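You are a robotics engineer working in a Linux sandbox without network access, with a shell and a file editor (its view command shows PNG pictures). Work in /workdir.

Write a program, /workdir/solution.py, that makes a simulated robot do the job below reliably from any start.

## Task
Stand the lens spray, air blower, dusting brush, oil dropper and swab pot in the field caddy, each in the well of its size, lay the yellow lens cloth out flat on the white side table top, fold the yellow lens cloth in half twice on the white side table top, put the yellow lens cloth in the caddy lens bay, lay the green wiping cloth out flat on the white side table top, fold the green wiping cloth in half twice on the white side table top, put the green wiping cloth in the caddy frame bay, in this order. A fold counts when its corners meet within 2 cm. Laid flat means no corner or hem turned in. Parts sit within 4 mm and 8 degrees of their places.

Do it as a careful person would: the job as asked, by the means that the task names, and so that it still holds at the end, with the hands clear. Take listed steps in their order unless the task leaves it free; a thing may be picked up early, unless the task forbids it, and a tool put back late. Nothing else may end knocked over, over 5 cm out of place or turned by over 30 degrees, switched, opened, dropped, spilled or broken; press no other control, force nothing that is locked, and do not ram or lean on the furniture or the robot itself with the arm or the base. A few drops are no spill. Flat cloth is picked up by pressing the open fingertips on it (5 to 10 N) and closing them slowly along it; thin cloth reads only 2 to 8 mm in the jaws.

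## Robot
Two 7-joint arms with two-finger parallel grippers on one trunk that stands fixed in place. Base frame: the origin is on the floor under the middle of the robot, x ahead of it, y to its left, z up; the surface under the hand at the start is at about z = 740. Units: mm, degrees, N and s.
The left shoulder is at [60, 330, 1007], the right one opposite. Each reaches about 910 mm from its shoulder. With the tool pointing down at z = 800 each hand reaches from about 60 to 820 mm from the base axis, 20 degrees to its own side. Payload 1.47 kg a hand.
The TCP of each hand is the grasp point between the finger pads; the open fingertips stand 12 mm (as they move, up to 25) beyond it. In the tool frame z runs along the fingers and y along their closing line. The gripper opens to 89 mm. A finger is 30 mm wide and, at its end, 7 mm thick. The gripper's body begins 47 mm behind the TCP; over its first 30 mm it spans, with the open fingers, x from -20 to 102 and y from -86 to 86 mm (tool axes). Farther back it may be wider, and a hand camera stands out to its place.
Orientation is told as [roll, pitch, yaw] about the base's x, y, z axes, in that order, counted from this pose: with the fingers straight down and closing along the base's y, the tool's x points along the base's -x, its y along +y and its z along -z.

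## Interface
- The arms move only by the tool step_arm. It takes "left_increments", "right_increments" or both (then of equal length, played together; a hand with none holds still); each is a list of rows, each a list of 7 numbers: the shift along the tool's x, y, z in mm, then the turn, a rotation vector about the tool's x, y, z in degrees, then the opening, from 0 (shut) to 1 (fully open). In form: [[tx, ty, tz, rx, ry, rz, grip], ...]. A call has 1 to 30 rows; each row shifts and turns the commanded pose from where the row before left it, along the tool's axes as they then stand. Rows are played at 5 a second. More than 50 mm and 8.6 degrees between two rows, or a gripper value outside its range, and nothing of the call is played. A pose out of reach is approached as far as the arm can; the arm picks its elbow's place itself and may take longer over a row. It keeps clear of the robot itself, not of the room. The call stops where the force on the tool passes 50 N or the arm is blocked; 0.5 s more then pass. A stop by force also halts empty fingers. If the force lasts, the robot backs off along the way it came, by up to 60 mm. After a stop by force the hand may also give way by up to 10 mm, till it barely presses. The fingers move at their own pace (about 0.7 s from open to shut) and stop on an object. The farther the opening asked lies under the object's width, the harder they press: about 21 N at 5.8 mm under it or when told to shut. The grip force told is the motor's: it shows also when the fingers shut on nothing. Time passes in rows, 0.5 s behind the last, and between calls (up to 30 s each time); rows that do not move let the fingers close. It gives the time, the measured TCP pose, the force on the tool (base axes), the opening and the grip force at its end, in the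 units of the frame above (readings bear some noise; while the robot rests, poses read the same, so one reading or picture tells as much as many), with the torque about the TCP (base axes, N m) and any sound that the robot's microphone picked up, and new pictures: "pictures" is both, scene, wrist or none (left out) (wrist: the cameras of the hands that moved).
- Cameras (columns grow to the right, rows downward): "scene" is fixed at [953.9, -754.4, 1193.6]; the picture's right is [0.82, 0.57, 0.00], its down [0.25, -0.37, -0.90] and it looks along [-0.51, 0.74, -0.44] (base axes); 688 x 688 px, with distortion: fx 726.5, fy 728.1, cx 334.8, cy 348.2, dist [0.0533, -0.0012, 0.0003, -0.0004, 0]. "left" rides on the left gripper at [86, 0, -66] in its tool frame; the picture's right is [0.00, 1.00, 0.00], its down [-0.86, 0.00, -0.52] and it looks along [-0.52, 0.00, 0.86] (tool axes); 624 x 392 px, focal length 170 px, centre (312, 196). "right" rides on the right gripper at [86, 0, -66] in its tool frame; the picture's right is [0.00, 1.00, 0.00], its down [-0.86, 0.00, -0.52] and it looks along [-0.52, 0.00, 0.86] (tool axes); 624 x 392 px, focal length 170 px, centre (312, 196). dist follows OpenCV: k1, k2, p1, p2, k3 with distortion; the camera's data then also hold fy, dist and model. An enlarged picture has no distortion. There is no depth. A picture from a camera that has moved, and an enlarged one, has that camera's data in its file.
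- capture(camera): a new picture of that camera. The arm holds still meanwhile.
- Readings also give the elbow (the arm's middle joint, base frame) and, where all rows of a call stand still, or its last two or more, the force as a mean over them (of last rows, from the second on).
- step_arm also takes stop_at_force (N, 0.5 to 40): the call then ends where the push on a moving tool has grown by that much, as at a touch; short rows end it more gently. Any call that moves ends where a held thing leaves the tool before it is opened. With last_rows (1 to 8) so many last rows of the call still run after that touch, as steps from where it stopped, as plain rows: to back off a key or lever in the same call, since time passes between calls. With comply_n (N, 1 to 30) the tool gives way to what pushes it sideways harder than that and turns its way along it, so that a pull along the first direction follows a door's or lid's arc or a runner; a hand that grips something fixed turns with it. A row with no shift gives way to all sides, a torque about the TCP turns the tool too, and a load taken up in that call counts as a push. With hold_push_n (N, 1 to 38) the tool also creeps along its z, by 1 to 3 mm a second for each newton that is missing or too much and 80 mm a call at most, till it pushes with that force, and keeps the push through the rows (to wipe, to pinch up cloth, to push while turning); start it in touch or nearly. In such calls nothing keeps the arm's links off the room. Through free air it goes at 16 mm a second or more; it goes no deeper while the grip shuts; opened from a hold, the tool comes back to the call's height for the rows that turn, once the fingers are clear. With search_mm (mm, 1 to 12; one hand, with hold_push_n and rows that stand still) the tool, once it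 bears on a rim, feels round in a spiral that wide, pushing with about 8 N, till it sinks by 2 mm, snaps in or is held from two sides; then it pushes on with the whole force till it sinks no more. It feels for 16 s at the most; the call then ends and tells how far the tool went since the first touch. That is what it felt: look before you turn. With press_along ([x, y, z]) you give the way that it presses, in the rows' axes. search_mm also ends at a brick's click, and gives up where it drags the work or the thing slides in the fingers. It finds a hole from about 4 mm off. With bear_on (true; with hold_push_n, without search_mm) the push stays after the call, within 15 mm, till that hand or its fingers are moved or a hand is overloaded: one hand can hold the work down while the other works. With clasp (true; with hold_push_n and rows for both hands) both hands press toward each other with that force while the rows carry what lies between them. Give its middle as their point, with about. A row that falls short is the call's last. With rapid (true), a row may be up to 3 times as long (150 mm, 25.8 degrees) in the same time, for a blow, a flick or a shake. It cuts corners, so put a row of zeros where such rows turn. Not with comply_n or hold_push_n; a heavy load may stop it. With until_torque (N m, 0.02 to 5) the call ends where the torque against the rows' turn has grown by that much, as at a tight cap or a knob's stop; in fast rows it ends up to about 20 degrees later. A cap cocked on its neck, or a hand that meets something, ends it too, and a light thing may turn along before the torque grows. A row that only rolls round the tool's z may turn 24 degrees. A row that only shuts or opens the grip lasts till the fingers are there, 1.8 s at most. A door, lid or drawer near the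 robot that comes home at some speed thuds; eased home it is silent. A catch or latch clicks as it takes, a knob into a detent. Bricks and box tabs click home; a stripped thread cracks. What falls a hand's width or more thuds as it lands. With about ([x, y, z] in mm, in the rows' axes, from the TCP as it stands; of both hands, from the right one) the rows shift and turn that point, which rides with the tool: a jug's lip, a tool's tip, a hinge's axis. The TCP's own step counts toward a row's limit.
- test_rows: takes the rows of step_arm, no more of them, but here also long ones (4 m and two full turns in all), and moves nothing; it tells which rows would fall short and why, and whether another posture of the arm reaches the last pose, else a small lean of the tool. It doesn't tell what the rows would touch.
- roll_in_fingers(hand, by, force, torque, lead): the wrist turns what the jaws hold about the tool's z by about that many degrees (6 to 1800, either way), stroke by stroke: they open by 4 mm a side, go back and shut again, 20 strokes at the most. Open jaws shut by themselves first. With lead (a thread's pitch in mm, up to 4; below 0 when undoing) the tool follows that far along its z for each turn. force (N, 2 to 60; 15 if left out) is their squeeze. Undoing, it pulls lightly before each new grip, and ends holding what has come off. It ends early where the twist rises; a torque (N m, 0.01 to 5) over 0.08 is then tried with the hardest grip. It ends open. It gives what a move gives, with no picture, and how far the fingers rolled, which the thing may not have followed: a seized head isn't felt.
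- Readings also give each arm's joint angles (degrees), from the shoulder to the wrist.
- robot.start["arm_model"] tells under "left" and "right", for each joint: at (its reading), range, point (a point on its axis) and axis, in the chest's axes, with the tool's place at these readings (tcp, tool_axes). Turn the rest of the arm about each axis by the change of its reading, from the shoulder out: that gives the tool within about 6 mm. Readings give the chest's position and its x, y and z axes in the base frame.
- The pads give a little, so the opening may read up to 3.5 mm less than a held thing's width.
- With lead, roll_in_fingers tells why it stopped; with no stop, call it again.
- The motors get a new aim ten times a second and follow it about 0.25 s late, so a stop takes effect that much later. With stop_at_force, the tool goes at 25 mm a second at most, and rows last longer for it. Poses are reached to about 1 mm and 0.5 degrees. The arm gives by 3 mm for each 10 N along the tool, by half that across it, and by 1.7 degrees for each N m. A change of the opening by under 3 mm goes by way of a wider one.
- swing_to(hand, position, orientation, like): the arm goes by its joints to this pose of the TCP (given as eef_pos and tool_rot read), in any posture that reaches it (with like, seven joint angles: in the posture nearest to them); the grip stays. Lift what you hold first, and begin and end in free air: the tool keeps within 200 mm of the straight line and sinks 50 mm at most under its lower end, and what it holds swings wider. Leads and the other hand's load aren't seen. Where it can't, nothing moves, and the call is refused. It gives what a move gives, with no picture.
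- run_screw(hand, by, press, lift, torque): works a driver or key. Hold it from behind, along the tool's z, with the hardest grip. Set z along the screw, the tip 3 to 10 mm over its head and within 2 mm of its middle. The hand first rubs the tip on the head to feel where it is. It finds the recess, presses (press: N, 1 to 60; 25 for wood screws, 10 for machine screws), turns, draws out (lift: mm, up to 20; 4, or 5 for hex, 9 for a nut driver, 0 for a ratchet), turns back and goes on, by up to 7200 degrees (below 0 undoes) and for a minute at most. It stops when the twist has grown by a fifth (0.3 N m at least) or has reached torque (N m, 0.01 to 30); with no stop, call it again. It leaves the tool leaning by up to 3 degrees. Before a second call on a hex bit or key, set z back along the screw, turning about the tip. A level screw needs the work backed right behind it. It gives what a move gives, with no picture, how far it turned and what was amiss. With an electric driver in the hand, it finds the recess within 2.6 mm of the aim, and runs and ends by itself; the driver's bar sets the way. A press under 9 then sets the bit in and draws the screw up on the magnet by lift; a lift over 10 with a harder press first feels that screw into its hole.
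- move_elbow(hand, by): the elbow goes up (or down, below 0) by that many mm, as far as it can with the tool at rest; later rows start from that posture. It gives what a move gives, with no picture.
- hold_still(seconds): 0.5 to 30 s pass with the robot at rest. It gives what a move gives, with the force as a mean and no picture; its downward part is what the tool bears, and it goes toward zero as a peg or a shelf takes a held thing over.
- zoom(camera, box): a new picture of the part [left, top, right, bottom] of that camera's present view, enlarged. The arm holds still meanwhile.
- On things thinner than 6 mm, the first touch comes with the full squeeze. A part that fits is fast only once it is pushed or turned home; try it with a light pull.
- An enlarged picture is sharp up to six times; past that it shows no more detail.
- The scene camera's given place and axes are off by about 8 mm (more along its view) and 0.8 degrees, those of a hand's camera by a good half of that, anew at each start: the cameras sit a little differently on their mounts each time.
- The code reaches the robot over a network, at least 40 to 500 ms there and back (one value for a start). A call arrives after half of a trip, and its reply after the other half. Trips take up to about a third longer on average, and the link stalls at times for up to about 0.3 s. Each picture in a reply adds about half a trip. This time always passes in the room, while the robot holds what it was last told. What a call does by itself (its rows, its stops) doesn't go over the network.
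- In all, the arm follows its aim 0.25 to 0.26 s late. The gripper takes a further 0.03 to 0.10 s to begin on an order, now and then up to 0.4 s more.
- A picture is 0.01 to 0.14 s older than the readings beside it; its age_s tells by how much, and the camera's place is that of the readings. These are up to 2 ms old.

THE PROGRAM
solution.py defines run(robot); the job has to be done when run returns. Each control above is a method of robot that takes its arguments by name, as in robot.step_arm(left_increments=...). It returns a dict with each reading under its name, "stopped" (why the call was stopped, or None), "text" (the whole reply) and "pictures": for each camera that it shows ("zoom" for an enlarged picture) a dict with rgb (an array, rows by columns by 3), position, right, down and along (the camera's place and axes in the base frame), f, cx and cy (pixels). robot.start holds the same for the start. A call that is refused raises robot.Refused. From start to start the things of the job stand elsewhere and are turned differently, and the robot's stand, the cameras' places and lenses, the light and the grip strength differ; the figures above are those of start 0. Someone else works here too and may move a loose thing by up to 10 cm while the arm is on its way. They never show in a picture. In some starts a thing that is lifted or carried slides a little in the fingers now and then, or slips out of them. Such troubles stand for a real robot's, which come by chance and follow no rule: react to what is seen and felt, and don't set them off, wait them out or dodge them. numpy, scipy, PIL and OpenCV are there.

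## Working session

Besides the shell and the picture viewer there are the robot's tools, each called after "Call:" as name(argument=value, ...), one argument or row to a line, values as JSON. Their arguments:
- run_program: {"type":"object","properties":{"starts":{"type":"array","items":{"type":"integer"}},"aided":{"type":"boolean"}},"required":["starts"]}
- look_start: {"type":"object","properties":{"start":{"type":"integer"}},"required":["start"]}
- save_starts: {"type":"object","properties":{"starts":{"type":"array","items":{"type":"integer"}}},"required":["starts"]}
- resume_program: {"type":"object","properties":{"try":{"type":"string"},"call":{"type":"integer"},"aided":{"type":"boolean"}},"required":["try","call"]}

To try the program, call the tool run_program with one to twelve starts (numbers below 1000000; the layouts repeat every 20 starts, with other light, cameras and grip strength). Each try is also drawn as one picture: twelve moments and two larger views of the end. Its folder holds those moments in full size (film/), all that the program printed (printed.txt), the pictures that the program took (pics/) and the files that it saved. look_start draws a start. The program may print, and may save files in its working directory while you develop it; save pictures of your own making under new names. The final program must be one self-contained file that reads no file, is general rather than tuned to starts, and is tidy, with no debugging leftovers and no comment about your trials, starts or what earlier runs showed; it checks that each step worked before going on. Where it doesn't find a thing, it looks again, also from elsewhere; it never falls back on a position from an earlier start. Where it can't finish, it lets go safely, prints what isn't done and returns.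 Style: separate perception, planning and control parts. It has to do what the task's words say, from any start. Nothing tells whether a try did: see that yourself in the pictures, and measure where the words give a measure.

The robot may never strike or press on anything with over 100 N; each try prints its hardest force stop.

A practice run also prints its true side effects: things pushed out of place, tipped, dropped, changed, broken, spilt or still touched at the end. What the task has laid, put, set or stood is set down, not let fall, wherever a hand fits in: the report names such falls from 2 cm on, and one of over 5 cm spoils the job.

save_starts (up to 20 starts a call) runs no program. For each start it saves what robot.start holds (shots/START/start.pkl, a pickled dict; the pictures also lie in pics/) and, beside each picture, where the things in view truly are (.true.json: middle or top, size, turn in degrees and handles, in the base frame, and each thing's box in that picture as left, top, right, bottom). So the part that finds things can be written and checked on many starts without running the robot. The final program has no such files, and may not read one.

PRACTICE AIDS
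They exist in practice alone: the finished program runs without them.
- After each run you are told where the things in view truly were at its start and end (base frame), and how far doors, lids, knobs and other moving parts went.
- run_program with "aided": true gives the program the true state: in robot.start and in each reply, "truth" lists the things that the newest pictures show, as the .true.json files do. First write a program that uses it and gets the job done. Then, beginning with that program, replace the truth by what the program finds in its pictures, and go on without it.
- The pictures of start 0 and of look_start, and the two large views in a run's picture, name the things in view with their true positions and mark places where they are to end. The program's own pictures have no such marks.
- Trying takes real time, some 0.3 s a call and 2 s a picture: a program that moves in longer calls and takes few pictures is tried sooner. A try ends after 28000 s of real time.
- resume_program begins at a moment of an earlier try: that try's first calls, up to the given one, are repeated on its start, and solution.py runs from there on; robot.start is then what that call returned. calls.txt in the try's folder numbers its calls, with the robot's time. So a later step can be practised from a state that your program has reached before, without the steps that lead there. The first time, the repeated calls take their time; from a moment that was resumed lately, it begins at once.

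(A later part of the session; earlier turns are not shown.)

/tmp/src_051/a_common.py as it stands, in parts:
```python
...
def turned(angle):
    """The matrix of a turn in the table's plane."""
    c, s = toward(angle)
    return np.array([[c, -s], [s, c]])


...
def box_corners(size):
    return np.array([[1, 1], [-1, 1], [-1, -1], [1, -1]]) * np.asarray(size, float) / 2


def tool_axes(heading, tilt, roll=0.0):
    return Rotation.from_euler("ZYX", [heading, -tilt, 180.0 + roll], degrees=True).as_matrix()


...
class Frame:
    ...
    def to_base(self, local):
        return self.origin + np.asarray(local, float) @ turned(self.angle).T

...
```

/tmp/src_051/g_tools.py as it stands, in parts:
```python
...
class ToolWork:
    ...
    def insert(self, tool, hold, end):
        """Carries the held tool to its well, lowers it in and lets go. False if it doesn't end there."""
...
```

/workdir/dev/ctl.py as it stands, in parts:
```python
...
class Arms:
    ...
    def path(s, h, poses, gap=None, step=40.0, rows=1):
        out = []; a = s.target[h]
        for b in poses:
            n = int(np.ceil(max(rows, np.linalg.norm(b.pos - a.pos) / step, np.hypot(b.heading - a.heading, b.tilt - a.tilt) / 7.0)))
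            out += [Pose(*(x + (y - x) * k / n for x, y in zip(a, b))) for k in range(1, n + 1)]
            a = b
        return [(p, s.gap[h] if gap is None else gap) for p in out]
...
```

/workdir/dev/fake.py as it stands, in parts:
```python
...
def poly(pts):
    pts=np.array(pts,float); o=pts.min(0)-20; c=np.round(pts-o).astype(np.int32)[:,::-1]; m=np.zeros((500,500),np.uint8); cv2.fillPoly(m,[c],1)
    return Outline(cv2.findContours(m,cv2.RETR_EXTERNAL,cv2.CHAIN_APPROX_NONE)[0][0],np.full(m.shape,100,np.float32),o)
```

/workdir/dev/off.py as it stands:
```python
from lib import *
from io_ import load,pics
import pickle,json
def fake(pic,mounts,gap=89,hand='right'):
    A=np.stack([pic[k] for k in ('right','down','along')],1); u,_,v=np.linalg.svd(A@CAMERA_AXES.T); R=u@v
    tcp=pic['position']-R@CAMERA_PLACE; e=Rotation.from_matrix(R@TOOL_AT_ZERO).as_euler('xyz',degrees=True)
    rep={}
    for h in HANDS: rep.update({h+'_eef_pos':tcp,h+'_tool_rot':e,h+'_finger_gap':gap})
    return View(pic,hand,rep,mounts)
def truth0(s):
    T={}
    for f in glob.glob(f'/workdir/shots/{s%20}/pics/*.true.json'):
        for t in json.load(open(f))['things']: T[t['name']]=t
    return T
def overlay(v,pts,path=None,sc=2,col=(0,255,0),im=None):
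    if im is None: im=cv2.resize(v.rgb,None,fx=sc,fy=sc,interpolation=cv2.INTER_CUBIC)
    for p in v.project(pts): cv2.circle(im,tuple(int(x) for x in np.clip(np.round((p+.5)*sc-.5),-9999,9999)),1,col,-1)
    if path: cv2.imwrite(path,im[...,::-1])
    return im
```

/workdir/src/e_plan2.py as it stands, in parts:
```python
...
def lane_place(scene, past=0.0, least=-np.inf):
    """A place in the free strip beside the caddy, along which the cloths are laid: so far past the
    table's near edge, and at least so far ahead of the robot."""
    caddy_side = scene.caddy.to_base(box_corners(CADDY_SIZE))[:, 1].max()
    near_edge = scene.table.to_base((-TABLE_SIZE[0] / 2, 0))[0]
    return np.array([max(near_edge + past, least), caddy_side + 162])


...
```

```bash
cd /workdir; cat src/d_cloth.py src/i_job.py; cat dev/fake.py dev/harness.py dev/whole.py dev/exp.py dev/lib.py; cat /tmp/t6.py
```

```text
# ======================================================================================
# Perception: the cloths
# ======================================================================================

# A point that juts out of an outline, the way in from it, and how likely it is a bare corner of the cloth.
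Tip = namedtuple("Tip", "place inward likely")


class Outline:
    """The shape that a cloth shows from above, with its brightness, on a 1 mm grid from `origin` on."""

    def __init__(self, contour, grey, origin):
        self.mask = cv2.drawContours(np.zeros(grey.shape, np.uint8), [contour], 0, 1, -1)
        self.grey, self.origin, self.rim = grey, origin, contour[:, 0, ::-1] + origin
        self.points = np.argwhere(self.mask) + origin
        self.middle, self.area = self.points.mean(axis=0), len(self.points)
        self._depths = cv2.distanceTransform(self.mask, cv2.DIST_L2, 5)
        box = cv2.minAreaRect(self.rim.astype(np.float32))
        self.box, self.size = cv2.boxPoints(box).astype(float), np.sort(box[1])

    def _at(self, image, points):
        cells = np.moveaxis(np.asarray(points) - self.origin, -1, 0)
        return ndimage.map_coordinates(image, cells, order=1)

    def depth(self, points):
        """How far inside the outline each point lies."""
        return self._at(self._depths, points)

    def openings(self, radius):
        """The outline's inner angle at each point of its rim, judged within this radius."""
        disc = (length(plane_grid((-radius,) * 2, (radius + 1,) * 2, 1.0, 0.0)) <= radius) * 1.0
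        return 360 * self._at(cv2.filter2D(self.mask.astype(np.float32), -1, disc / disc.sum()), self.rim)

    def creases(self, points):
        """How fast the cloth's brightness changes at these points, in per cent a millimetre."""
        inner = (self._depths > 3.5).astype(np.float32)
        light, weight = (cv2.GaussianBlur(image, (0, 0), 2.5) for image in (np.log(self.grey + 4) * inner, inner))
        return 100 * self._at(np.hypot(*np.gradient(light / np.maximum(weight, 1e-3))), points)

    def tips(self):
        """A bare corner is square and evenly lit; where a fold juts out, a crease runs into the tip."""
        near, far = self.openings(16), self.openings(36)
        inner = self.points[self.depth(self.points) > 5]
        jutting, creases, tips = 165.0 - (near + far) / 2, self.creases(inner), []
        while jutting.max() > 0 and len(tips) < 10:
            index = jutting.argmax()
            place = self.rim[index]
            close = creases[length(inner - place) < 18]
            doubt = (0.067 * (abs(near[index] - 100) + abs(far[index] - 94))
                     + 0.8 * np.log(np.percentile(close, 90) + 0.1 if len(close) > 5 else 4.0))
            inward = unit(self.points[length(self.points - place) < 30].mean(axis=0) - place)
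            tips.append(Tip(place, inward, float(1 / (1 + np.exp(doubt - 3.2)))))
            jutting[length(self.rim - place) < 40] = 0.0
        return tips

    def corners(self):
        """Where the sides meet, if each goes on as it runs some way short of the corner."""
        corners = []
        for index, corner in enumerate(self.box):
            ways = unit(self.box[[index - 1, index - 3]] - corner)
            rim = (self.rim - corner) @ ways.T
            lines = []
            for along, inward in (rim.T, rim.T[::-1]):
                side = (along > 40) & (along < 125) & (inward < self.size[0] / 2)
                lines.append(np.polyfit(along[side], inward[side], 1) if side.sum() > 9 else (0, 0))
            (slope_a, offset_a), (slope_b, offset_b) = np.clip(lines, (-0.2, 0), (0.2, 30))
            corners.append(corner + np.linalg.solve([[-slope_a, 1], [1, -slope_b]],
                                                    [offset_a, offset_b]) @ ways)
        return np.array(corners)

    def corner_gaps(self):
        """How much is missing of each corner."""
        corners = self.corners()
        return length(self.rim[:, None] - corners).min(axis=0) * (self.depth(corners) == 0)

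    def edge_middles(self):
        return (self.box + np.roll(self.box, 1, axis=0)) / 2

    def corner_toward(self, way):
        """The tip of the corner that points most nearly this way, and the diagonal from it inward."""
        index = (self.box @ way).argmax()
        inward = unit(self.box[index - 2] - self.box[index])
        along = self.points @ inward
        end = self.points[along < along.min() + 20].mean(axis=0)
        return end + (along.min() + 3 - end @ inward) * inward, inward

    def is_flat(self):
        return (self.size[0] > CLOTH_SIDE - 10 and self.area > 0.925 * CLOTH_SIDE ** 2
                and self.corner_gaps().max() < 12)

    def is_halved(self):
        return (abs(self.size - (CLOTH_SIDE / 2, CLOTH_SIDE)).max() < 14
                and self.area > 0.92 * self.size.prod())

    def is_quartered(self):
        return abs(self.size - CLOTH_SIDE / 2).max() < 22 and self.area > 0.8 * self.size.prod()


def over_table(table, points, margin):
    return (abs(table.to_local(points)) < TABLE_SIZE / 2 - margin).all(axis=-1)


def find_cloth(views, cloth, table):
    """Roughly where a cloth lies on the table, as its middle and radius, or None."""
    points = table_grid(table, TABLE_Z + 10)
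    seen = sum(view.sample(view.free, points) for view in views)
    votes = sum(view.sample(view.paint(cloth.colour) * view.free, points) for view in views)
    labels, count = ndimage.label(votes > 0.5 * np.maximum(seen, 1.0))
    patch = max((points[labels == label, :2] for label in range(1, count + 1)), key=len, default=[])
    if len(patch) < 120:
        return None
    return patch.mean(axis=0), float(np.percentile(length(patch - patch.mean(axis=0)), 90))


def find_outline(view, cloth, table, place):
    """A cloth's outline round a place seen from above (or None), and whether all of it shows."""
    grid = plane_grid(place[:2] - 330, place[:2] + 330, 1.0, place[2])
    mask = (view.sample(view.paint(cloth.colour), grid) > 0.5) & over_table(table, grid, -20)
    mask = cv2.morphologyEx(mask.astype(np.uint8), cv2.MORPH_CLOSE, np.ones((3, 3)))
    contours, _ = cv2.findContours(mask, cv2.RETR_EXTERNAL, cv2.CHAIN_APPROX_NONE)
    contour = max(contours, key=cv2.contourArea, default=None)
    if contour is None or cv2.contourArea(contour) < 2000:
        return None, False
    shown = ndimage.binary_erosion(view.sample(view.free, grid) > 0.99, np.ones((7, 7)))
    whole = bool(shown[contour[:, 0, 1], contour[:, 0, 0]].all())
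    return Outline(contour, view.sample(view.grey, grid), grid[0, 0, :2]), whole


# ======================================================================================
# The job
# ======================================================================================

def clear_hands(arms, lookout, tools):
    """Sets down whatever a hand still holds, and parks both hands."""
    for hand in HANDS:
        if arms.gap[hand] < arms.opening(hand) - 1.0:
            tools.give_up_load(hand)
    lookout.visit(FULL_GAP / 2, "none", **PARK)


def run(robot):
    arms = Arms(robot)
    lookout = Lookout(arms)
    tools, cloths = ToolWork(arms, lookout), ClothWork(arms, lookout)
    steps = [("look over the table", lookout.first_look),
             ("stand the five tools in their wells", tools.stand_in_wells)]
    steps += [(f"lay flat, fold and stow the {cloth.name}", functools.partial(cloths.stow, cloth))
              for cloth in CLOTHS]
    try:
        while steps:
            steps[0][1]()
            print("Done:", steps.pop(0)[0])
    except (Trouble, robot.Refused) as trouble:
        print("Stopped:", trouble)
        for name, _ in steps:
            print("Not done:", name)
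    clear_hands(arms, lookout, tools)
from off import *
import lib
lib.truth=lambda *a:0; lib.truth_tilt=lambda *a:0; lib.true_state=lambda *a:''; lib.corners=lambda *a:np.zeros((4,3)); lib.spreads=lambda *a:0; lib.hang_state=lambda *a:0
class Fake:
    class Refused(Exception): pass
    def __init__(s,n):
        s.start=pickle.load(open(f'/workdir/shots/{n}/start.pkl','rb')); s.M={h:ArmModel(s.start,h) for h in HANDS}
        s.q={h:np.array(s.start[h+'_joint angles'],float) for h in HANDS}; s.p={h:read_pose(s.start,h) for h in HANDS}; s.gap={h:89. for h in HANDS}; s.n=0; s.maxy=0; s.warn=[]
    def rep(s,stopped=None):
        s.n+=1; r=dict(stopped=stopped,pictures={},text='')
        for h in HANDS:
            r.update({h+'_eef_pos':s.p[h][0].copy(),h+'_tool_rot':Rotation.from_matrix(s.p[h][1]@TOOL_AT_ZERO).as_euler('xyz',degrees=True),h+'_finger_gap':max(s.gap[h],1.5),h+'_force':[0,0,0],h+'_joint angles':s.q[h].copy(),h+'_elbow':s.M[h].links(s.q[h])[0][3]})
        return r
    def step_arm(s,left_increments=(),right_increments=(),**k):
        if left_increments and right_increments: assert len(left_increments)==len(right_increments)
        for i in range(max(len(left_increments),len(right_increments))):
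            assert i<30
            for h,rows in (('left',left_increments),('right',right_increments)):
                if rows:
                    r=np.array(rows[i]); assert length(r[:3])<=50 and length(r[3:6])<=8.6 and 0<=r[6]<=1
                    p,R=s.p[h]; s.p[h]=(p+R@r[:3],R@Rotation.from_rotvec(r[3:6],degrees=True).as_matrix()); s.gap[h]=r[6]*89
                    for f in (.3,.5,1,1): s.q[h]=s.q[h]+f*s.M[h].step_to(s.q[h],*s.p[h])[0]
                    P,_,t,_=s.M[h].links(s.q[h]); lo,hi=np.transpose(s.M[h].joints['range'])
                    if length(t-s.p[h][0])>3 or (s.q[h]<lo).any() or (s.q[h]>hi).any(): s.warn.append((s.n,h,np.round(s.p[h][0]),np.round(s.q[h])))
                    if h=='right': s.ml=min(getattr(s,'ml',99),s.M[h].lean(s.q[h])); s.j6=min(getattr(s,'j6',99),s.q[h][5])
                    if h=='left': s.maxy=max(s.maxy,P[3,1])
            if k.get('stop_at_force')==2 and length(s.p['left'][0]-s.p['right'][0])>228: return s.rep('force')
        return s.rep()
    def swing_to(s,hand,position,orientation,like):
        q=np.array(like,float)
        for _ in range(60):
            st,idle=s.M[hand].step_to(q,*s.p[hand]); q=q+.5*st+.3*idle*(idle@(np.array(like)-q))
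        for _ in range(5): q=q+s.M[hand].step_to(q,*s.p[hand])[0]
        s.q[hand]=q; return s.rep()
    def move_elbow(s,hand,by):
        M=s.M[hand]; z=M.links(s.q[hand])[0][3,2]+by; c=[M.with_lean(s.q[hand],g) for g in range(15,75,5)]
        s.q[hand]=min(c,key=lambda q:abs(M.links(q)[0][3,2]-z)); return s.rep()
def poly(pts):
    pts=np.array(pts,float); o=pts.min(0)-20; c=np.round(pts-o).astype(np.int32)[:,::-1]; m=np.zeros((500,500),np.uint8); cv2.fillPoly(m,[c],1)
    return Outline(cv2.findContours(m,cv2.RETR_EXTERNAL,cv2.CHAIN_APPROX_NONE)[0][0],np.full(m.shape,100,np.float32),o)
import lib, pickle, traceback, os
from lib import *
class Spy:
    def __init__(s,robot):
        s.r=robot; s.start=robot.start; s.Refused=robot.Refused; s.T={}; s.log=[]; s.n=0; s.t=0; s.t0=time.time(); s.note(robot.start,'start',{})
    def note(s,rep,name,k):
        for t in rep.get('truth',[]): s.T[t['name']]=t
        s.t=rep.get('t',s.t)
        pics={c:{a:b for a,b in p.items() if a!='rgb'} for c,p in rep.get('pictures',{}).items()}
        s.log.append(dict(n=s.n,name=name,args={a:b for a,b in k.items() if 'incre' not in a},rep={a:b for a,b in rep.items() if a not in('pictures','arm_model')},pics=pics))
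        if rep.get('stopped') and 'as was asked' not in rep['stopped']: print(f'  [{s.n}] STOP:',rep['stopped'][:160])
        for l in rep['text'].split('\n'):
            if name!='start' and not l.startswith(('left_','right_','chest','t:')) and 'joints allow' not in l and 'stopped in' not in l and 'times; it has' not in l and 'mean' not in l and 'so far' not in l and l.strip(): print(f'  [{s.n}] >',l[:200])
        return rep
    def __getattr__(s,n):
        def f(**k):
            rep=getattr(s.r,n)(**k); s.n+=1
            return s.note(rep,n,k)
        return f
SPY=None
def fmt(a):
    if isinstance(a,(float,np.floating)): return '%.2f'%a
    if isinstance(a,np.ndarray): return str(np.round(a,1).tolist()).replace(' ','')
    if isinstance(a,dict): return ' '.join(f'{k}:{fmt(v)}' for k,v in a.items())
    if isinstance(a,(tuple,list)): return '('+' '.join(fmt(v) for v in a)+')'
    return str(a)
def note(*a): print(f'[{SPY.n} t{SPY.t:.0f} r{time.time()-SPY.t0:.0f}]',*map(fmt,a))
def truth(thing,n=2): return np.array(SPY.T.get(thing.name,{}).get('centre',[np.nan]*3)[:n])
def truth_tilt(thing): return SPY.T.get(thing.name,{}).get('tilt')
def corners(cloth): return np.array(SPY.T.get(cloth.name,{}).get('own_corners',[[np.nan]*3]*4))
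def true_state(cloth):
    t=SPY.T.get(cloth.name)
    return '' if t is None else f"open {t['lies_open']} top {t['top_z']} "+str([[int(v) for v in c] for c in t['own_corners']]).replace(' ','')
def spreads(cloth):
    C=corners(cloth)
    if np.isnan(C).any(): return ''
    D=length(C[:,None]-C); X=length((C[:,None]-C)[...,:2]); t=SPY.T[cloth.name]['lies_open']
    if D.max()<90: return 'SP %.0f/%.0f'%(X.max(),D.max())
    return 'PAIRS %.0f'%np.sort(D,1)[:,1].max() if t<.6 and np.sort(D,1)[:,1].max()<60 else ''
def hang_state(arms):
    if not SPY.T: return ''
    arms.look('right'); c=max(CLOTHS,key=lambda c:corners(c)[:,2].max()); m=(arms.position('left')+arms.position('right'))/2
    return str([[int(v) for v in q] for q in corners(c)-m]).replace(' ','')
def true_now(arms,c):
    if not SPY.T: return ''
    arms.look('right'); return spreads(c)
lib.true_now=true_now
lib.spreads=spreads
lib.note,lib.truth,lib.truth_tilt,lib.corners,lib.true_state=note,truth,truth_tilt,corners,true_state
def wrapped(robot,body,quiet=True):
    global SPY
    SPY=Spy(robot); made=[]
    if 'arm_model' not in robot.start: robot.start['arm_model']=pickle.load(open('/workdir/shots/0/start.pkl','rb'))['arm_model']
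    robot.start.setdefault('chest position',[0,0,1007.2]); init=Arms.__init__
    def hook(s,r): init(s,r); made.append(s)
    Arms.__init__=hook
    try: body(SPY)
    except Exception: traceback.print_exc(file=__import__('sys').stdout)
    pickle.dump(dict(log=SPY.log,mounts=made[0].mounts if made else None),open('log.pkl','wb'))
    note('END')
    if quiet: print(' '*2100)
import sys; sys.path.insert(0,'/workdir/dev')
from harness import *
def body(robot):
    lib.FOLDING_TRIES=2; lib.LAYING_TRIES=8
    lib.run(robot)
def run(robot): wrapped(robot,body)
from rs import *
import glob
def variant(base,V):
    n=max(int(d.split('/')[-1][:3]) for d in glob.glob('/workdir/runs/[0-9]*'))
    return V[min(n-base,len(V)-1)]
def look_t(arms,c,label,hand='right'):
    arms.look(hand); note(label,'sp %.0f/%.0f'%(spread(c),spread(c,3)),true_state(c))
def iron(w,o,hand='right',push=8):
    arms=w.arms; b=o.box[np.argsort(o.box[:,0])][2:]; b=b[np.argsort(b[:,1])]; u=unit(b[1]-b[0]); inw=turned(90)@u
    for s in np.linspace(22,length(b[1]-b[0])-22,6):
        p=pose_at(b[0]+s*u+8*inw,PINCH_Z+20,bearing(u))
        arms.go(hand,raised(p,max(arms.pose[hand].pos[2],800)) if s>23 else raised(p,900),p,gap=0.)
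        arms.go(hand,raised(p,762),stop_at_force=push); arms.go(hand,raised(p,800))
def quarter(w,c,o,gap=40.,inset=16,tilt=45,skew=0,push=8,log=True,slow=1.,early=0):
    arms=w.arms; m=o.edge_middles(); f=m[m[:,0].argmax()]; inw=unit(o.box.mean(0)-f)
    if not w.pinch({'right':Pinch(pose_at(f+inset*inw,PINCH_Z+(gap>50)*3,bearing(-inw)),gap,np.zeros(2))},push=push): return
    pose=arms.pose['right']; run=[p._replace(tilt=tilt,heading=90+skew,pos=p.pos+(0,0,0)) for p in plan_quarter_run(w.scene)]
    if early: w.glide(*[pose_at(pose.pos[:2]+d*inw,768+h,pose.heading,min(t,early)) for d,h,t in ((0,15,12),(8,45,32),(30,85,55),(55,125,70),(65,172,70))],run[0],rest=1)
    else: w.glide(pose_at(pose.pos[:2]+10*inw,850,pose.heading,.3*tilt),pose_at(pose.pos[:2]+40*inw,940,.7*pose.heading+.3*(90+skew),.8*tilt),run[0],rest=1,step=44*slow)
    if log: look_t(arms,c,'hang')
    w.glide(*run[1:],step=35*slow)
    w.release(['right'],20.); w.place=run[-1].pos[:2]-(64,0); o=w.look(c); note('RESULT %.0f/%.0f'%(spread(c),spread(c,3))); return o
def leaned(pose,way,ang):
    """fingers trail behind a hand that moves along way"""
    R=Rotation.from_rotvec(np.radians(ang)*np.r_[toward(way+90),0]).as_matrix()@tool_axes(*pose[1:])
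    h,d,r=Rotation.from_matrix(R).as_euler('ZYX',degrees=True)
    return Pose(pose.pos,pose.heading+wrap(h-pose.heading),-d,wrap(r-180))
def quarter2(w,c,o,gap=62.,inset=16,tilt=52,early=70,lean=0,st=((245,935),(220,905),(135,865),(30,788),(0,774)),head=90):
    arms=w.arms; m=o.edge_middles(); f=m[m[:,0].argmax()]; inw=unit(o.box.mean(0)-f)
    if not w.pinch({'right':Pinch(pose_at(f+inset*inw,PINCH_Z+2,bearing(-inw)),gap,np.zeros(2))},push=8): return
    pose=arms.pose['right']; end=plan_quarter_run(w.scene)[-1].pos[:2]+(-5,0)
    run=[leaned(pose_at(end-(b,0),z+lean*.3*(z<780),head,tilt),0,lean*k) for (b,z),k in zip(st,(0,.2,.6,1,1))]
    w.glide(*[pose_at(pose.pos[:2]+d*inw,768+h,pose.heading,min(t,early)) for d,h,t in ((0,15,12),(8,45,32),(30,85,55),(55,125,70),(65,172,70))],run[0],rest=1)
    look_t(arms,c,'hang'); w.glide(*run[1:],step=35)
    w.release(['right'],20.); w.place=end-(64,0); o=w.look(c); note('RESULT %.0f/%.0f'%(spread(c),spread(c,3))); return o
def jog(w,c,o,depth=20,to=24,gap=80.):
    arms=w.arms; i=o.box[:,0].argmin(); u=unit(o.box[i-2]-o.box[i]); tip=tc(c)[:,:2].mean(0); P=tip+(depth-15)*u
    w.lookout.free_hand('right'); p=pose_at(P,800,bearing(u)); arms.go('right',raised(p,900),p,gap=gap); arms.go('right',raised(p,750),stop_at_force=2)
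    z0=arms.position('right')[2]+fingertip(0)-fingertip(gap)-fingertip(0)+1.0
    arms.play({'right':[(raised(p,z0+fingertip(g)),g) for g in [*np.linspace(gap,to,8),to,to,*np.linspace(to,gap,4)]]})
    arms.go('right',raised(p,850)); o=w.look(c); note('JOG %.0f/%.0f'%(spread(c),spread(c,3))); return o
def flank(w,c,o,side=-1,inner=34,gap=50,roll=1.5,push=5,way=180):
    arms=w.arms; i=o.box[:,0].argmax(); j=max(((i+1)%4,(i-1)%4),key=lambda k:side*o.box[k][1]); e=(o.box[i]+o.box[j])/2; u=unit(o.box.mean(0)-e)
    near=o.rim[abs((o.rim-e)@turned(90)@u)<15]; e=e+u*((near-e)@u).min()
    H=easy_heading('right',e,bearing(u)+90,180)
    if not sweep(w,'right',e,u,inner=inner,gap=gap,push=push,roll=roll,head=H): return
    look_t(arms,c,'pinched'); p=arms.pose['right']; B=w.scene.caddy.to_base(c.bay); H2=easy_heading('right',B,H+way-bearing(-u)); f=toward(way); end=B+40*f
    run=[pose_at(end-b*f,z,H2) for b,z in ((115,925),(112,880),(95,860),(20,795),(0,777))]
    w.glide(pose_at(p.pos[:2]+20*u,820,H),pose_at(p.pos[:2]+70*u,900,H),pose_at(p.pos[:2]+70*u,925,H+.2*(H2-H)),run[0],rest=1)
    look_t(arms,c,'hang'); scene_peek(arms.robot,arms.position('right')-(0,0,70),120); w.glide(*run[1:],step=30); w.release(['right'],20.); w.place=B; o=w.look(c); note('BAY %.0f/%.0f'%(spread(c),spread(c,3))); return o
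def tipcarry(w,c,o,mode='diag',inner=30,gap=48,roll=3.,push=6,cover=20,tilt=0,way=-133,rel=20.):
    arms=w.arms; i=o.box[:,0].argmin(); u=unit(o.box[i-2]-o.box[i]); C=tc(c)[:,:2]; tip=C.mean(0)
    if mode=='diag': H=wrap(bearing(u)-90); ok=sweep(w,'right',tip,u,inner=inner,gap=gap,push=push,roll=roll,head=H)
    if mode=='side': H=bearing(u); ok=w.pinch({'right':Pinch(pose_at(tip+(cover-15)*u,PINCH_Z+4,H),70.,np.zeros(2))},push=4)
    if not ok: return
    look_t(arms,c,'pinched'); p=arms.pose['right']; B=w.scene.caddy.to_base(c.bay); H2=easy_heading('right',B,H+way-bearing(-u)); f=toward(way); end=B+66*f
    run=[pose_at(end-b*f,z,H2,tilt) for b,z in ((170,970),(165,935),(135,895),(20,795),(0,776))]
    w.glide(pose_at(p.pos[:2]+30*u,830,H),pose_at(p.pos[:2]+110*u,945,H),pose_at(p.pos[:2]+110*u,970,H+.2*(H2-H)),run[0],rest=1)
    look_t(arms,c,'hang'); scene_peek(arms.robot,arms.position('right')-(0,0,90),130); w.glide(*run[1:],step=30); w.release(['right'],rel); w.place=B; o=w.look(c); note('BAY %.0f/%.0f'%(spread(c),spread(c,3))); return o
import glob, time
for _f in sorted(glob.glob('/workdir/src/*.py')):
    exec(compile(open(_f).read(), _f, 'exec'))
np.set_printoptions(suppress=True,precision=2,linewidth=160)
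import sys; sys.path.insert(0,'/workdir/dev')
from fake import *
verbose=len(sys.argv)>1
for n in ([int(a) for a in sys.argv[1:]] or (0,1,4,5,6,8,10,14,18)):
    R=Fake(n); lib.note=(lambda *a:print(R.n,*a)) if verbose else lambda *a:None
    if verbose:
        rep=R.rep
        def rp(*a):
            r=rep(*a); print(R.n,'R',np.round(R.p['right'][0]),np.round(R.q['right']),' L',np.round(R.p['left'][0]),np.round(r['left_elbow'][1])); return r
        R.rep=rp
    T=truth0(n); arms=Arms(R); lo=Lookout(arms); sc=lo.scene; tb=np.array(T['white side table top']['top'][:2]); sc.table=Frame(tb,0); sc.caddy=Frame(tb+(-22,-275),0); sc.seated=set(TOOLS)
    side={h:np.sign(arms.pose[h].heading) for h in HANDS}
    arms.go("left", pose_at((500,280), 1020, 150*side['left'])); arms.lean_elbow("left",42); R.maxy=0; lo.visit(left=pose_at((460,270),980,0),right=pose_at((440,-110),980,0))
    near=lane_place(sc); w=ClothWork(arms,lo)
    for c,h in zip(CLOTHS,((-143,215),(5,224))):
        sc.heaps[c]=Block(Frame(tb+h,0),0,0,0)
        seq=[poly(tb+h+np.array([[-80,20],[0,60],[70,30],[60,-50],[-20,-50]])),poly(near+np.array([[30,170],[190,110],[275,-105],[70,-30]])),
             poly(near+np.array([[55,125],[260,125],[300,80],[300,-80],[260,-125],[55,-125]])),poly(near+(115,0)+box_corners(253)),poly(lane_place(sc,190,545)-(60,0)+box_corners((126,253))),
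             *[poly(lane_place(sc,100,485)+(15,-60)+box_corners(128)@turned(55).T)]*2,poly(sc.caddy.to_base(c.bay)+box_corners(124))]
        def look(cloth,place):
            by=sc.caddy.to_local(place)[1]<91; hand,other=HANDS[::-1] if by else HANDS; lo.visit(None,'none',**{hand:viewing_pose(place,290 if by else 370,0,10),other:PARK[other]}); return seq.pop(0)
        lo.cloth_outline=look; w.stow(c)
    print(n,tb,"lean",round(R.ml),'calls',R.n,'max elbow y',round(R.maxy),"j6",round(R.j6),len(R.warn),R.warn[:1],R.warn[-1:])
```

```bash
cd /workdir; cat src/g_tools.py
```

```text
# ======================================================================================
# Control: looking round, and standing the tools in their wells
# ======================================================================================

PARK = {"left": pose_at((300, 340), 1230, 0, 10), "right": pose_at((360, -300), 1000, 0, 15)}


class Lookout:
    """Keeps the scene up to date."""

    def __init__(self, arms):
        self.arms, self.scene = arms, Scene()

    def visit(self, gap=None, pictures="wrist", **poses):
        """Takes the empty hands up and over to these poses and gives the pictures from there."""
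        arms = self.arms
        arms.follow({hand: [arms.lifted(hand, HOVER_Z), pose] for hand, pose in poses.items()},
                    gap=gap, rest=3, pictures=pictures)
        views = arms.views()
        if "right" in poses:
            arms.untwist_right_arm()
        return views

    def free_hand(self, hand):
        """Parks the other hand, out of this one's way."""
        other = HANDS[hand == "left"]
        if not self.arms.reached(other, PARK[other]):
            self.visit(pictures="none", **{other: PARK[other]})

    def first_look(self):
        """Calibrates the hand cameras and finds the table, the caddy and the tools."""
        arms, scene = self.arms, self.scene
        views = arms.views()
        side = {hand: np.sign(arms.pose[hand].heading) for hand in HANDS}
        inward = (max(arms.position("left")[0], 500), min(arms.position("left")[1], 280))
        arms.go("left", pose_at(inward, 1020, 150 * side["left"]))
        arms.lean_elbow("left", np.mean(LEFT_LEAN))
        for left, right in ((((460, 270), 980, 90 * side["left"]), ((440, -110), 960, 95 * side["right"])),
                            (((440, 280), 1000, 0, 10), ((440, -110), 980, 0)),
                            (((500, 260), 960, -60), ((480, -150), 950, -80))):
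            views += self.visit(left=pose_at(*left), right=pose_at(*right))
        arms.mounts.update(calibrate_mounts(views))
        scene.table = find_table(views) or Frame((560, 0), 0)
        views += self.look_over(0)
        arms.mounts.update(calibrate_mounts(views))
        scene.table = find_table(views)
        note('mounts', arms.mounts, 'table', scene.table.origin, scene.table.angle)
        if scene.table is None:
            raise Trouble("the white side table was not found")
        self.find_caddy(views)
        self.find_tools(views)
        for cloth in CLOTHS:
            middle, radius = self.find_cloth(cloth, views)
            note(cloth.name, middle, radius, truth(cloth))
            scene.heaps[cloth] = Block(Frame(middle, 0), np.zeros(2), radius, TABLE_Z + 30)

    def look_over(self, round_number):
        """Pictures of the whole table, from other places in each round."""
        def over(x, y, z, heading, tilt):
            shift = 45.0 * toward(130.0 * round_number) * (round_number > 0)
            x, y = self.scene.table.to_base((x, y)) + shift
            return pose_at((np.clip(x, 400, 700), min(y, 280)), z, heading + 15 * (round_number % 3), tilt)

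        return (self.visit(left=over(-160, 150, 980, 0, 30), right=over(-120, -260, 950, -10, 30))
                + self.visit(left=over(-30, 130, 970, 20, 20), right=over(70, -250, 950, 20, 30)))

    def find_caddy(self, views=None):
        for round_number in range(1, 4):
            views = views or self.look_over(round_number)
            caddy = find_caddy(views)
            if caddy is not None:
                views.sort(key=lambda view: length(view.place[:2] - caddy.to_base((150, 0))))
                self.scene.caddy, quality = fit_caddy(views[:3], caddy, 8.0)
                note('caddy', self.scene.caddy.origin, self.scene.caddy.angle, quality)
                if quality > 0.25:
                    return
            views = None
        raise Trouble("the caddy was not found")

    def check_caddy(self, hand):
        """Measures the caddy from a hand that is over its wells. False if it isn't there."""
        corners = self.scene.caddy.to_base([(60, -95), (60, 95), (230, -95), (230, 95)])
        view = self.arms.look(hand, at_height(corners, TABLE_Z + CADDY_RIM))
        caddy, quality = fit_caddy([view], self.scene.caddy, 5.0)
        note('  caddy', caddy.to_base((150, 0)) - self.scene.caddy.to_base((150, 0)), caddy.angle, quality)
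        if quality > 0.18:
            self.scene.caddy = caddy
        return quality > 0.18

    def find_tools(self, views=None, round_number=1, doubted=None):
        """Finds each tool anew that isn't in its well. The doubted one may well have fallen over."""
        scene = self.scene
        views = views or self.look_over(round_number)
        for tool in TOOLS:
            if tool not in scene.seated:
                stance, like = find_standing(views, tool, scene.table)
                note(tool.name, stance and stance.foot[:2] - truth(tool), like)
                sure = like > (0.3 if tool == doubted else 0.13)
                scene.loose[tool] = stance if sure else self.search(tool, views)

    def search(self, tool, views):
        """Looks closely at each place that shows a tool's colour. Gives its stance, or None."""
        scene = self.scene
        fits = [fit_fallen(views, tool, spot) for spot in colour_spots(views, tool, scene.table)]
        note('  search', [(stance.foot + tool_height(tool) / 2 * stance.axis, like) for stance, like in fits], truth(tool, 3))
        for stance, _ in sorted(fits, key=lambda fit: -fit[1])[:3]:
            spot = stance.foot + main_band(tool)[1] * stance.axis
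            stance, like = fit_fallen(self.circle_round(spot), tool, spot)
            note('  close', stance.foot + tool_height(tool) / 2 * stance.axis, stance.axis * 100, like, truth(tool, 3), truth_tilt(tool))
            if like > 0.15:
                if stance.axis[2] > 0.98 and length(stance.foot - scene.seat(tool).foot) < 7:
                    scene.seated.add(tool)
                return standing(stance.foot, stance.foot[2]) if stance.axis[2] > 0.99 else stance
        return None

    def find_cloth(self, cloth, views=None):
        for round_number in range(1, 4):
            found = find_cloth(views or self.look_over(round_number), cloth, self.scene.table)
            if found is not None:
                return found
            views = None
        raise Trouble(f"the {cloth.name} was not found")

    def cloth_outline(self, cloth, place):
        """Looks at a cloth from straight above, beginning where it is believed to be."""
        arms, scene, best = self.arms, self.scene, None
        for count in range(4):
            by_caddy = scene.caddy.to_local(place)[1] < CADDY_SIZE[1] / 2
            hand, other = HANDS[::-1] if by_caddy else HANDS
            pose = viewing_pose(place, 290 if by_caddy else 370, 0, 10)
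            pose.pos[1] = min(pose.pos[1], scene.table.origin[1] + TABLE_SIZE[1] / 2 - 120)
            while reach_margin(hand, pose) < 10 and pose.pos[0] > 400:
                pose.pos[0] -= 20
            self.visit(None, "none", **{hand: pose, other: PARK[other]})
            frame = place + box_corners((260 if by_caddy else 360) + 80 * count)
            view = arms.look(hand, at_height(frame, TABLE_Z))
            outline, whole = find_outline(view, cloth, scene.table,
                                          at_height(place, TABLE_Z + 2 + CADDY_FLOOR * by_caddy))
            if outline is not None and whole and length(outline.middle - place) < 70:
                return outline
            best = outline or best
            place = self.find_cloth(cloth)[0] if outline is None else outline.middle
        if best is None:
            raise Trouble(f"the {cloth.name} was not found")
        return best

    def circle_round(self, spot):
        """Enlarged pictures of a spot from three sides."""
        hand = "left" if spot[1] > 0 and length((spot - SHOULDER["right"])[:2]) > 720 else "right"
        ahead, views = bearing(spot - SHOULDER[hand]), []
        self.free_hand(hand)
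        for turn in (180, -70, 70):
            pose = viewing_pose(spot[:2] + 85 * toward(ahead + turn), 295, ahead)
            pose.pos[1] = min(pose.pos[1], PARK["left"].pos[1])
            while reach_margin(hand, pose) < 10 and length(pose.pos[:2]) > 500:
                pose.pos[:2] -= 20 * toward(ahead)
            self.visit(FULL_GAP, "none", **{hand: pose})
            views.append(self.arms.look(hand, spot + at_height(box_corners(180), 0)))
        return views


class ToolWork:
    """Stands the tools in their wells. The left hand helps only where the right one can't reach."""

    def __init__(self, arms, lookout):
        self.arms, self.lookout, self.scene = arms, lookout, lookout.scene

    def stand_in_wells(self):
        scene, setbacks = self.scene, 0
        while len(scene.seated) < len(TOOLS):
            loose = [tool for tool in TOOLS if tool not in scene.seated]
            astray = [tool for tool in loose if scene.loose[tool] is None or scene.loose[tool].axis[2] < 0.99]
            tool = (astray or loose)[0]
            if scene.loose[tool] is not None:
                if tool in astray:
                    self.recover(tool)
                elif self.stand_in_well(tool):
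                    continue
            setbacks += 1
            if setbacks > 20:
                raise Trouble(f"the {tool.name} could not be stood in its well")
            self.lookout.find_tools(round_number=setbacks, doubted=tool)

    def stand_in_well(self, tool):
        """False if the upright tool doesn't end in its well."""
        scene, blocks = self.scene, self.scene.blocks(tool)
        hold = plan_hold("right", tool, scene.loose[tool].foot, 20, blocks)
        if hold is None:
            self.recover(tool)
            return False
        end = plan_hold("right", tool, scene.seat(tool).foot, 8, blocks, [hold.pose.tilt])
        if end is None:
            self.shift_one_of(self.neighbours(tool, scene.seat(tool).foot))
            return False
        hold = self.hover(tool, hold)
        return hold is not None and self.take(hold) and self.insert(tool, hold, end)

    def holds(self, hold):
        return abs(self.arms.opening(hold.hand) - hold.width) < max(0.25 * hold.width, 4.5)

    def hover(self, tool, hold):
        """Measures a tool from just above it. Gives the hold set right, or None if it isn't there."""
        arms, hand, stance = self.arms, hold.hand, self.scene.stance(tool)
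        self.lookout.free_hand(hand)
        arms.go(hand, arms.lifted(hand, HOVER_Z), raised(hold.pose, HOVER_Z), gap=hold.gap, rest=3)
        found, quality = fit_tool([arms.look(hand, box_round(stance, tool, 20))], tool, stance, 12.0)
        note(tool.name, hand, hold.pose, 'room', clearance(hold.pose, hold.gap, self.scene.blocks(tool)), 'hover', found.foot + tool_height(tool) / 2 * found.axis - truth(tool, 3), quality)
        if quality < 0.27:
            return None
        self.scene.loose[tool] = found
        return hold._replace(pose=hold.pose._replace(pos=hold.pose.pos + found.foot - stance.foot))

    def take(self, hold):
        """Comes down round a tool and shuts the fingers. False, and open again, if it isn't held."""
        arms, hand, pose = self.arms, hold.hand, hold.pose
        stopped = (arms.go(hand, raised(pose, min(pose.pos[2] + 65, HOVER_Z)), step=30)
                   or arms.go(hand, pose, step=10, stop_at_force=6))
        if not stopped and arms.reached(hand, pose):
            arms.set_gaps([hand], hold.width + 3)
            arms.set_gaps([hand], 0.0)
            note('  closed', arms.opening(hand), arms.force(hand), arms.position(hand) - pose.pos)
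            if self.holds(hold):
                return True
            arms.set_gaps([hand], hold.gap)
        note('  not taken', stopped, arms.position(hand) - pose.pos)
        return False

    def carry(self, tool, hold, end):
        """Takes the held tool to just above the end pose. False if it is lost."""
        arms, scene, hand = self.arms, self.scene, hold.hand
        load = in_hand(tool_skin(tool, scene.loose[tool]), arms.pose[hand])
        scene.loose[tool] = None
        scene.seated.discard(tool)
        route = low_route(arms.pose[hand], end.pose, load, scene.blocks())
        if not arms.go(hand, *route, eased=True, rest=2) and self.holds(hold):
            return True
        self.give_up_load(hand)
        return False

    def give_up_load(self, hand):
        """Sets down on the free table whatever still hangs in the fingers."""
        arms = self.arms
        note('  lost', arms.opening(hand), arms.position(hand))
        if arms.opening(hand) > 1.5:
            spots, free = free_spots(self.scene)
            high = arms.lifted(hand, HOVER_Z + 30)
            handy = over_table(self.scene.table, spots, 90) & (length((spots - SHOULDER[hand])[:, :2]) < 680)
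            spot = spots[(np.minimum(free, 100) + 60 * handy - length(spots - high.pos) / 10).argmax()]
            arms.go(hand, high, pose_at(spot, high.pos[2], high.heading, high.tilt), eased=True)
            arms.go(hand, raised(arms.pose[hand], TABLE_Z + 20), step=10, stop_at_force=3)
            arms.set_gaps([hand], 60.0, 3)
        arms.go(hand, arms.lifted(hand, HOVER_Z))

    def insert(self, tool, hold, end):
        """Carries the held tool to its well, lowers it in and lets go. False if it doesn't end there."""
        arms, scene, hand = self.arms, self.scene, hold.hand
        behind = (hold.pose.pos - arms.position(hand))[:2] @ toward(hold.pose.heading)
        if not self.carry(tool, hold, end):
            return False
        if not self.lookout.check_caddy(hand):
            self.give_up_load(hand)
            self.lookout.find_caddy()
            return False
        foot = scene.seat(tool).foot - at_height(behind * toward(end.pose.heading), 0.0)
        if not self.feel_into_well(end._replace(pose=holding_pose(tool, foot, *end.pose[1:3]))):
            self.give_up_load(hand)
            return False
        arms.set_gaps([hand], end.gap, 2)
        arms.go(hand, arms.lifted(hand, HOVER_Z), eased=True, rest=2)
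        self.lookout.check_caddy(hand)
        seat = scene.seat(tool)
        _, quality = fit_tool([arms.look(hand, box_round(seat, tool, 15))], tool, seat, 2.0)
        note('  seated', quality, truth(tool, 3), truth_tilt(tool))
        if quality > 0.25:
            scene.seated.add(tool)
        return tool in scene.seated

    def feel_into_well(self, end):
        """Lowers the held tool till it stands on the well's floor, trying round about if it meets the rim."""
        arms, hand, pose = self.arms, end.hand, end.pose
        shifts = [np.zeros(2)] + [radius * toward(turn) for radius, count in ((1.4, 6), (2.8, 10), (4.4, 14))
                                  for turn in np.arange(count) * 360 / count * (count / 2 + 1) % 360 + radius * 20]
        for shift in shifts:
            aim = pose_at(pose.pos[:2] + shift, pose.pos[2] - 3, pose.heading, pose.tilt)
            over = raised(aim, max(arms.position(hand)[2] + 3, pose.pos[2] + CADDY_RIM))
            arms.go(hand, over, raised(over, over.pos[2] - 2), aim, step=5, stop_at_force=4)
            high = arms.position(hand)[2] - pose.pos[2]
            note('  high', high, shift, arms.position(hand)[:2] - aim.pos[:2], arms.opening(hand))
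            if not self.holds(end):
                return False
            if high < 17:
                return True
        return False

    def neighbours(self, tool, place):
        """The other tools near a place, the nearest first."""
        distances = {other: length((stance.foot - place)[:2]) for other in TOOLS if other != tool
                     for stance in [self.scene.stance(other)] if stance is not None}
        return [other for other in sorted(distances, key=distances.get) if distances[other] < 170]

    def recover(self, tool):
        """Brings a tool that has fallen, or is hard to get at, a step nearer to standing free."""
        scene = self.scene
        if self.shift_one_of([tool]):
            return
        stance = scene.stance(tool)
        near = self.neighbours(tool, stance.foot + tool.balance * stance.axis)
        if near and plan_shifting(tool, scene, near):
            if self.shift_one_of([other for other in near if plan_shifting(tool, scene, [other])] + near):
                return
        rolling = plan_rolling(tool, scene)
        note('  rolling', rolling)
        if rolling is not None and stance.axis[2] < 0.99:
            self.roll(*rolling)

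    def shift_one_of(self, tools):
        """Moves the first of these tools that can be taken to the free table. False if none can."""
        for tool in tools:
            plan = plan_shifting(tool, self.scene)
            note('  shift', tool.name, plan)
            if plan is not None:
                hold, end = self.hover(tool, plan[0]), plan[1]
                if hold is not None and self.take(hold) and self.carry(tool, hold, end):
                    self.set_down(end)
                    note('  set down', truth(tool, 3), truth_tilt(tool), np.round(self.arms.reply[end.hand + '_joint angles']))
                return True
        return False

    def set_down(self, end):
        arms, hand = self.arms, end.hand
        arms.go(hand, raised(end.pose, end.pose.pos[2] - 10), step=5, stop_at_force=3)
        arms.set_gaps([hand], end.gap, 3)
        pose = arms.pose[hand]
        arms.go(hand, pose._replace(pos=pose.pos - 45 * tool_axes(*pose[1:])[:, 2]), step=20)

    def roll(self, hand, pose, way):
        arms = self.arms
        self.lookout.free_hand(hand)
        arms.go(hand, arms.lifted(hand, HOVER_Z), raised(pose, HOVER_Z), gap=0.0)
        arms.go(hand, raised(pose, pose.pos[2] + 25))
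        if arms.go(hand, raised(pose, pose.pos[2] - 6), step=5, stop_at_force=2):
            arms.go(hand, shifted_by(arms.pose[hand], 40 * way), step=4, hold_push_n=3)
```

```bash
cd /workdir; sed -i 's/lib.hang_state=lambda \*a:0/lib.hang_state=lambda *a:0; lib.true_now=lambda *a:0/' dev/fake.py
python3 - <<'E'
s=open('/tmp/t6.py').read()
a=s.index("        seq=["); b=s.index("        def look")
s=s[:a]+'''        nr=lane_place(sc,30,310)
        seq=[poly(tb+h+np.array([[-80,20],[0,60],[70,30],[60,-50],[-20,-50]])),poly(nr+np.array([[30,170],[190,110],[275,-105],[70,-30]])),
             poly(near+np.array([[85,125],[290,125],[330,80],[330,-80],[290,-125],[85,-125]])),poly(near+(185,0)+box_corners(253)),poly(lane_place(sc,220,545)-(60,0)+box_corners((126,253))),
             *[poly(near+(180,10)+box_corners(128)@turned(40).T)]*2,poly(sc.caddy.to_base(c.bay)+box_corners(124))]
'''+s[b:]
open('/tmp/t6.py','w').write(s)
E
python3 -c "
import sys; sys.path.insert(0,'dev')
from lib import *
print(tool_axes(0,0,10)[:,2], tool_axes(0,10,0)[:,2])"; python3 /tmp/t6.py
```

```text
[ 0.    0.17 -0.98] [ 0.17 -0.   -0.98]
0 [610.  98.] lean -37 calls 177 max elbow y 256 j6 12 136 [(56, 'right', array([444.,  76., 963.]), array([  29.,    1.,   19.,  128., -197.,   12.,  195.]))] [(150, 'right', array([ 360., -300., 1000.]), array([ -12.,  -51.,   16.,  155., -346.,   61.,  354.]))]
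1 [660.  98.] lean -26 calls 178 max elbow y 244 j6 11 138 [(57, 'right', array([498.,  76., 962.]), array([  26.,    8.,   17.,  120., -184.,   11.,  181.]))] [(151, 'right', array([ 360., -300., 1000.]), array([ -14.,  -51.,   16.,  154., -345.,   61.,  353.]))]
4 [560. 198.] lean -58 calls 211 max elbow y 258 j6 -27 134 [(75, 'right', array([409., 176., 963.]), array([  28.,   13.,   27.,  114., -178.,    7.,  172.]))] [(184, 'right', array([ 360., -300., 1000.]), array([ -26.,  -54.,   25.,  154., -335.,   64.,  344.]))]
5 [560.  98.] lean -46 calls 205 max elbow y 304 j6 12 136 [(71, 'right', array([416.,  76., 963.]), array([  35.,   -2.,   14.,  132., -191.,   12.,  190.]))] [(178, 'right', array([ 360., -300., 1000.]), array([ -14.,  -51.,   17.,  154., -345.,   61.,  353.]))]
6 [560. 148.] lean -52 calls 212 max elbow y 268 j6 10 136 [(72, 'right', array([416., 126., 963.]), array([  38.,    5.,   14.,  123., -176.,   11.,  175.]))] [(185, 'right', array([ 360., -300., 1000.]), array([ -15.,  -51.,   18.,  154., -344.,   61.,  352.]))]
8 [510.  99.] lean -57 calls 211 max elbow y 343 j6 12 136 [(72, 'right', array([387.,  77., 963.]), array([  40.,   -5.,   12.,  135., -183.,   12.,  184.]))] [(183, 'right', array([ 360., -300., 1000.]), array([ -15.,  -51.,   18.,  154., -343.,   61.,  352.]))]
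10 [510. 148.] lean -61 calls 214 max elbow y 385 j6 10 134 [(74, 'right', array([377., 126., 963.]), array([  42.,    1.,   13.,  128., -190.,   10.,  188.]))] [(185, 'right', array([ 360., -300., 1000.]), array([ -17.,  -52.,   19.,  154., -342.,   61.,  351.]))]
14 [610. 148.] lean -42 calls 182 max elbow y 244 j6 9 136 [(58, 'right', array([444., 126., 963.]), array([  32.,    8.,   18.,  119., -182.,   10.,  179.]))] [(155, 'right', array([ 360., -300., 1000.]), array([ -16.,  -51.,   18.,  154., -343.,   61.,  352.]))]
18 [610.  99.] lean -37 calls 176 max elbow y 255 j6 12 136 [(56, 'right', array([444.,  77., 963.]), array([  29.,    1.,   19.,  128., -197.,   12.,  194.]))] [(149, 'right', array([ 360., -300., 1000.]), array([ -13.,  -51.,   16.,  155., -346.,   61.,  354.]))]
```

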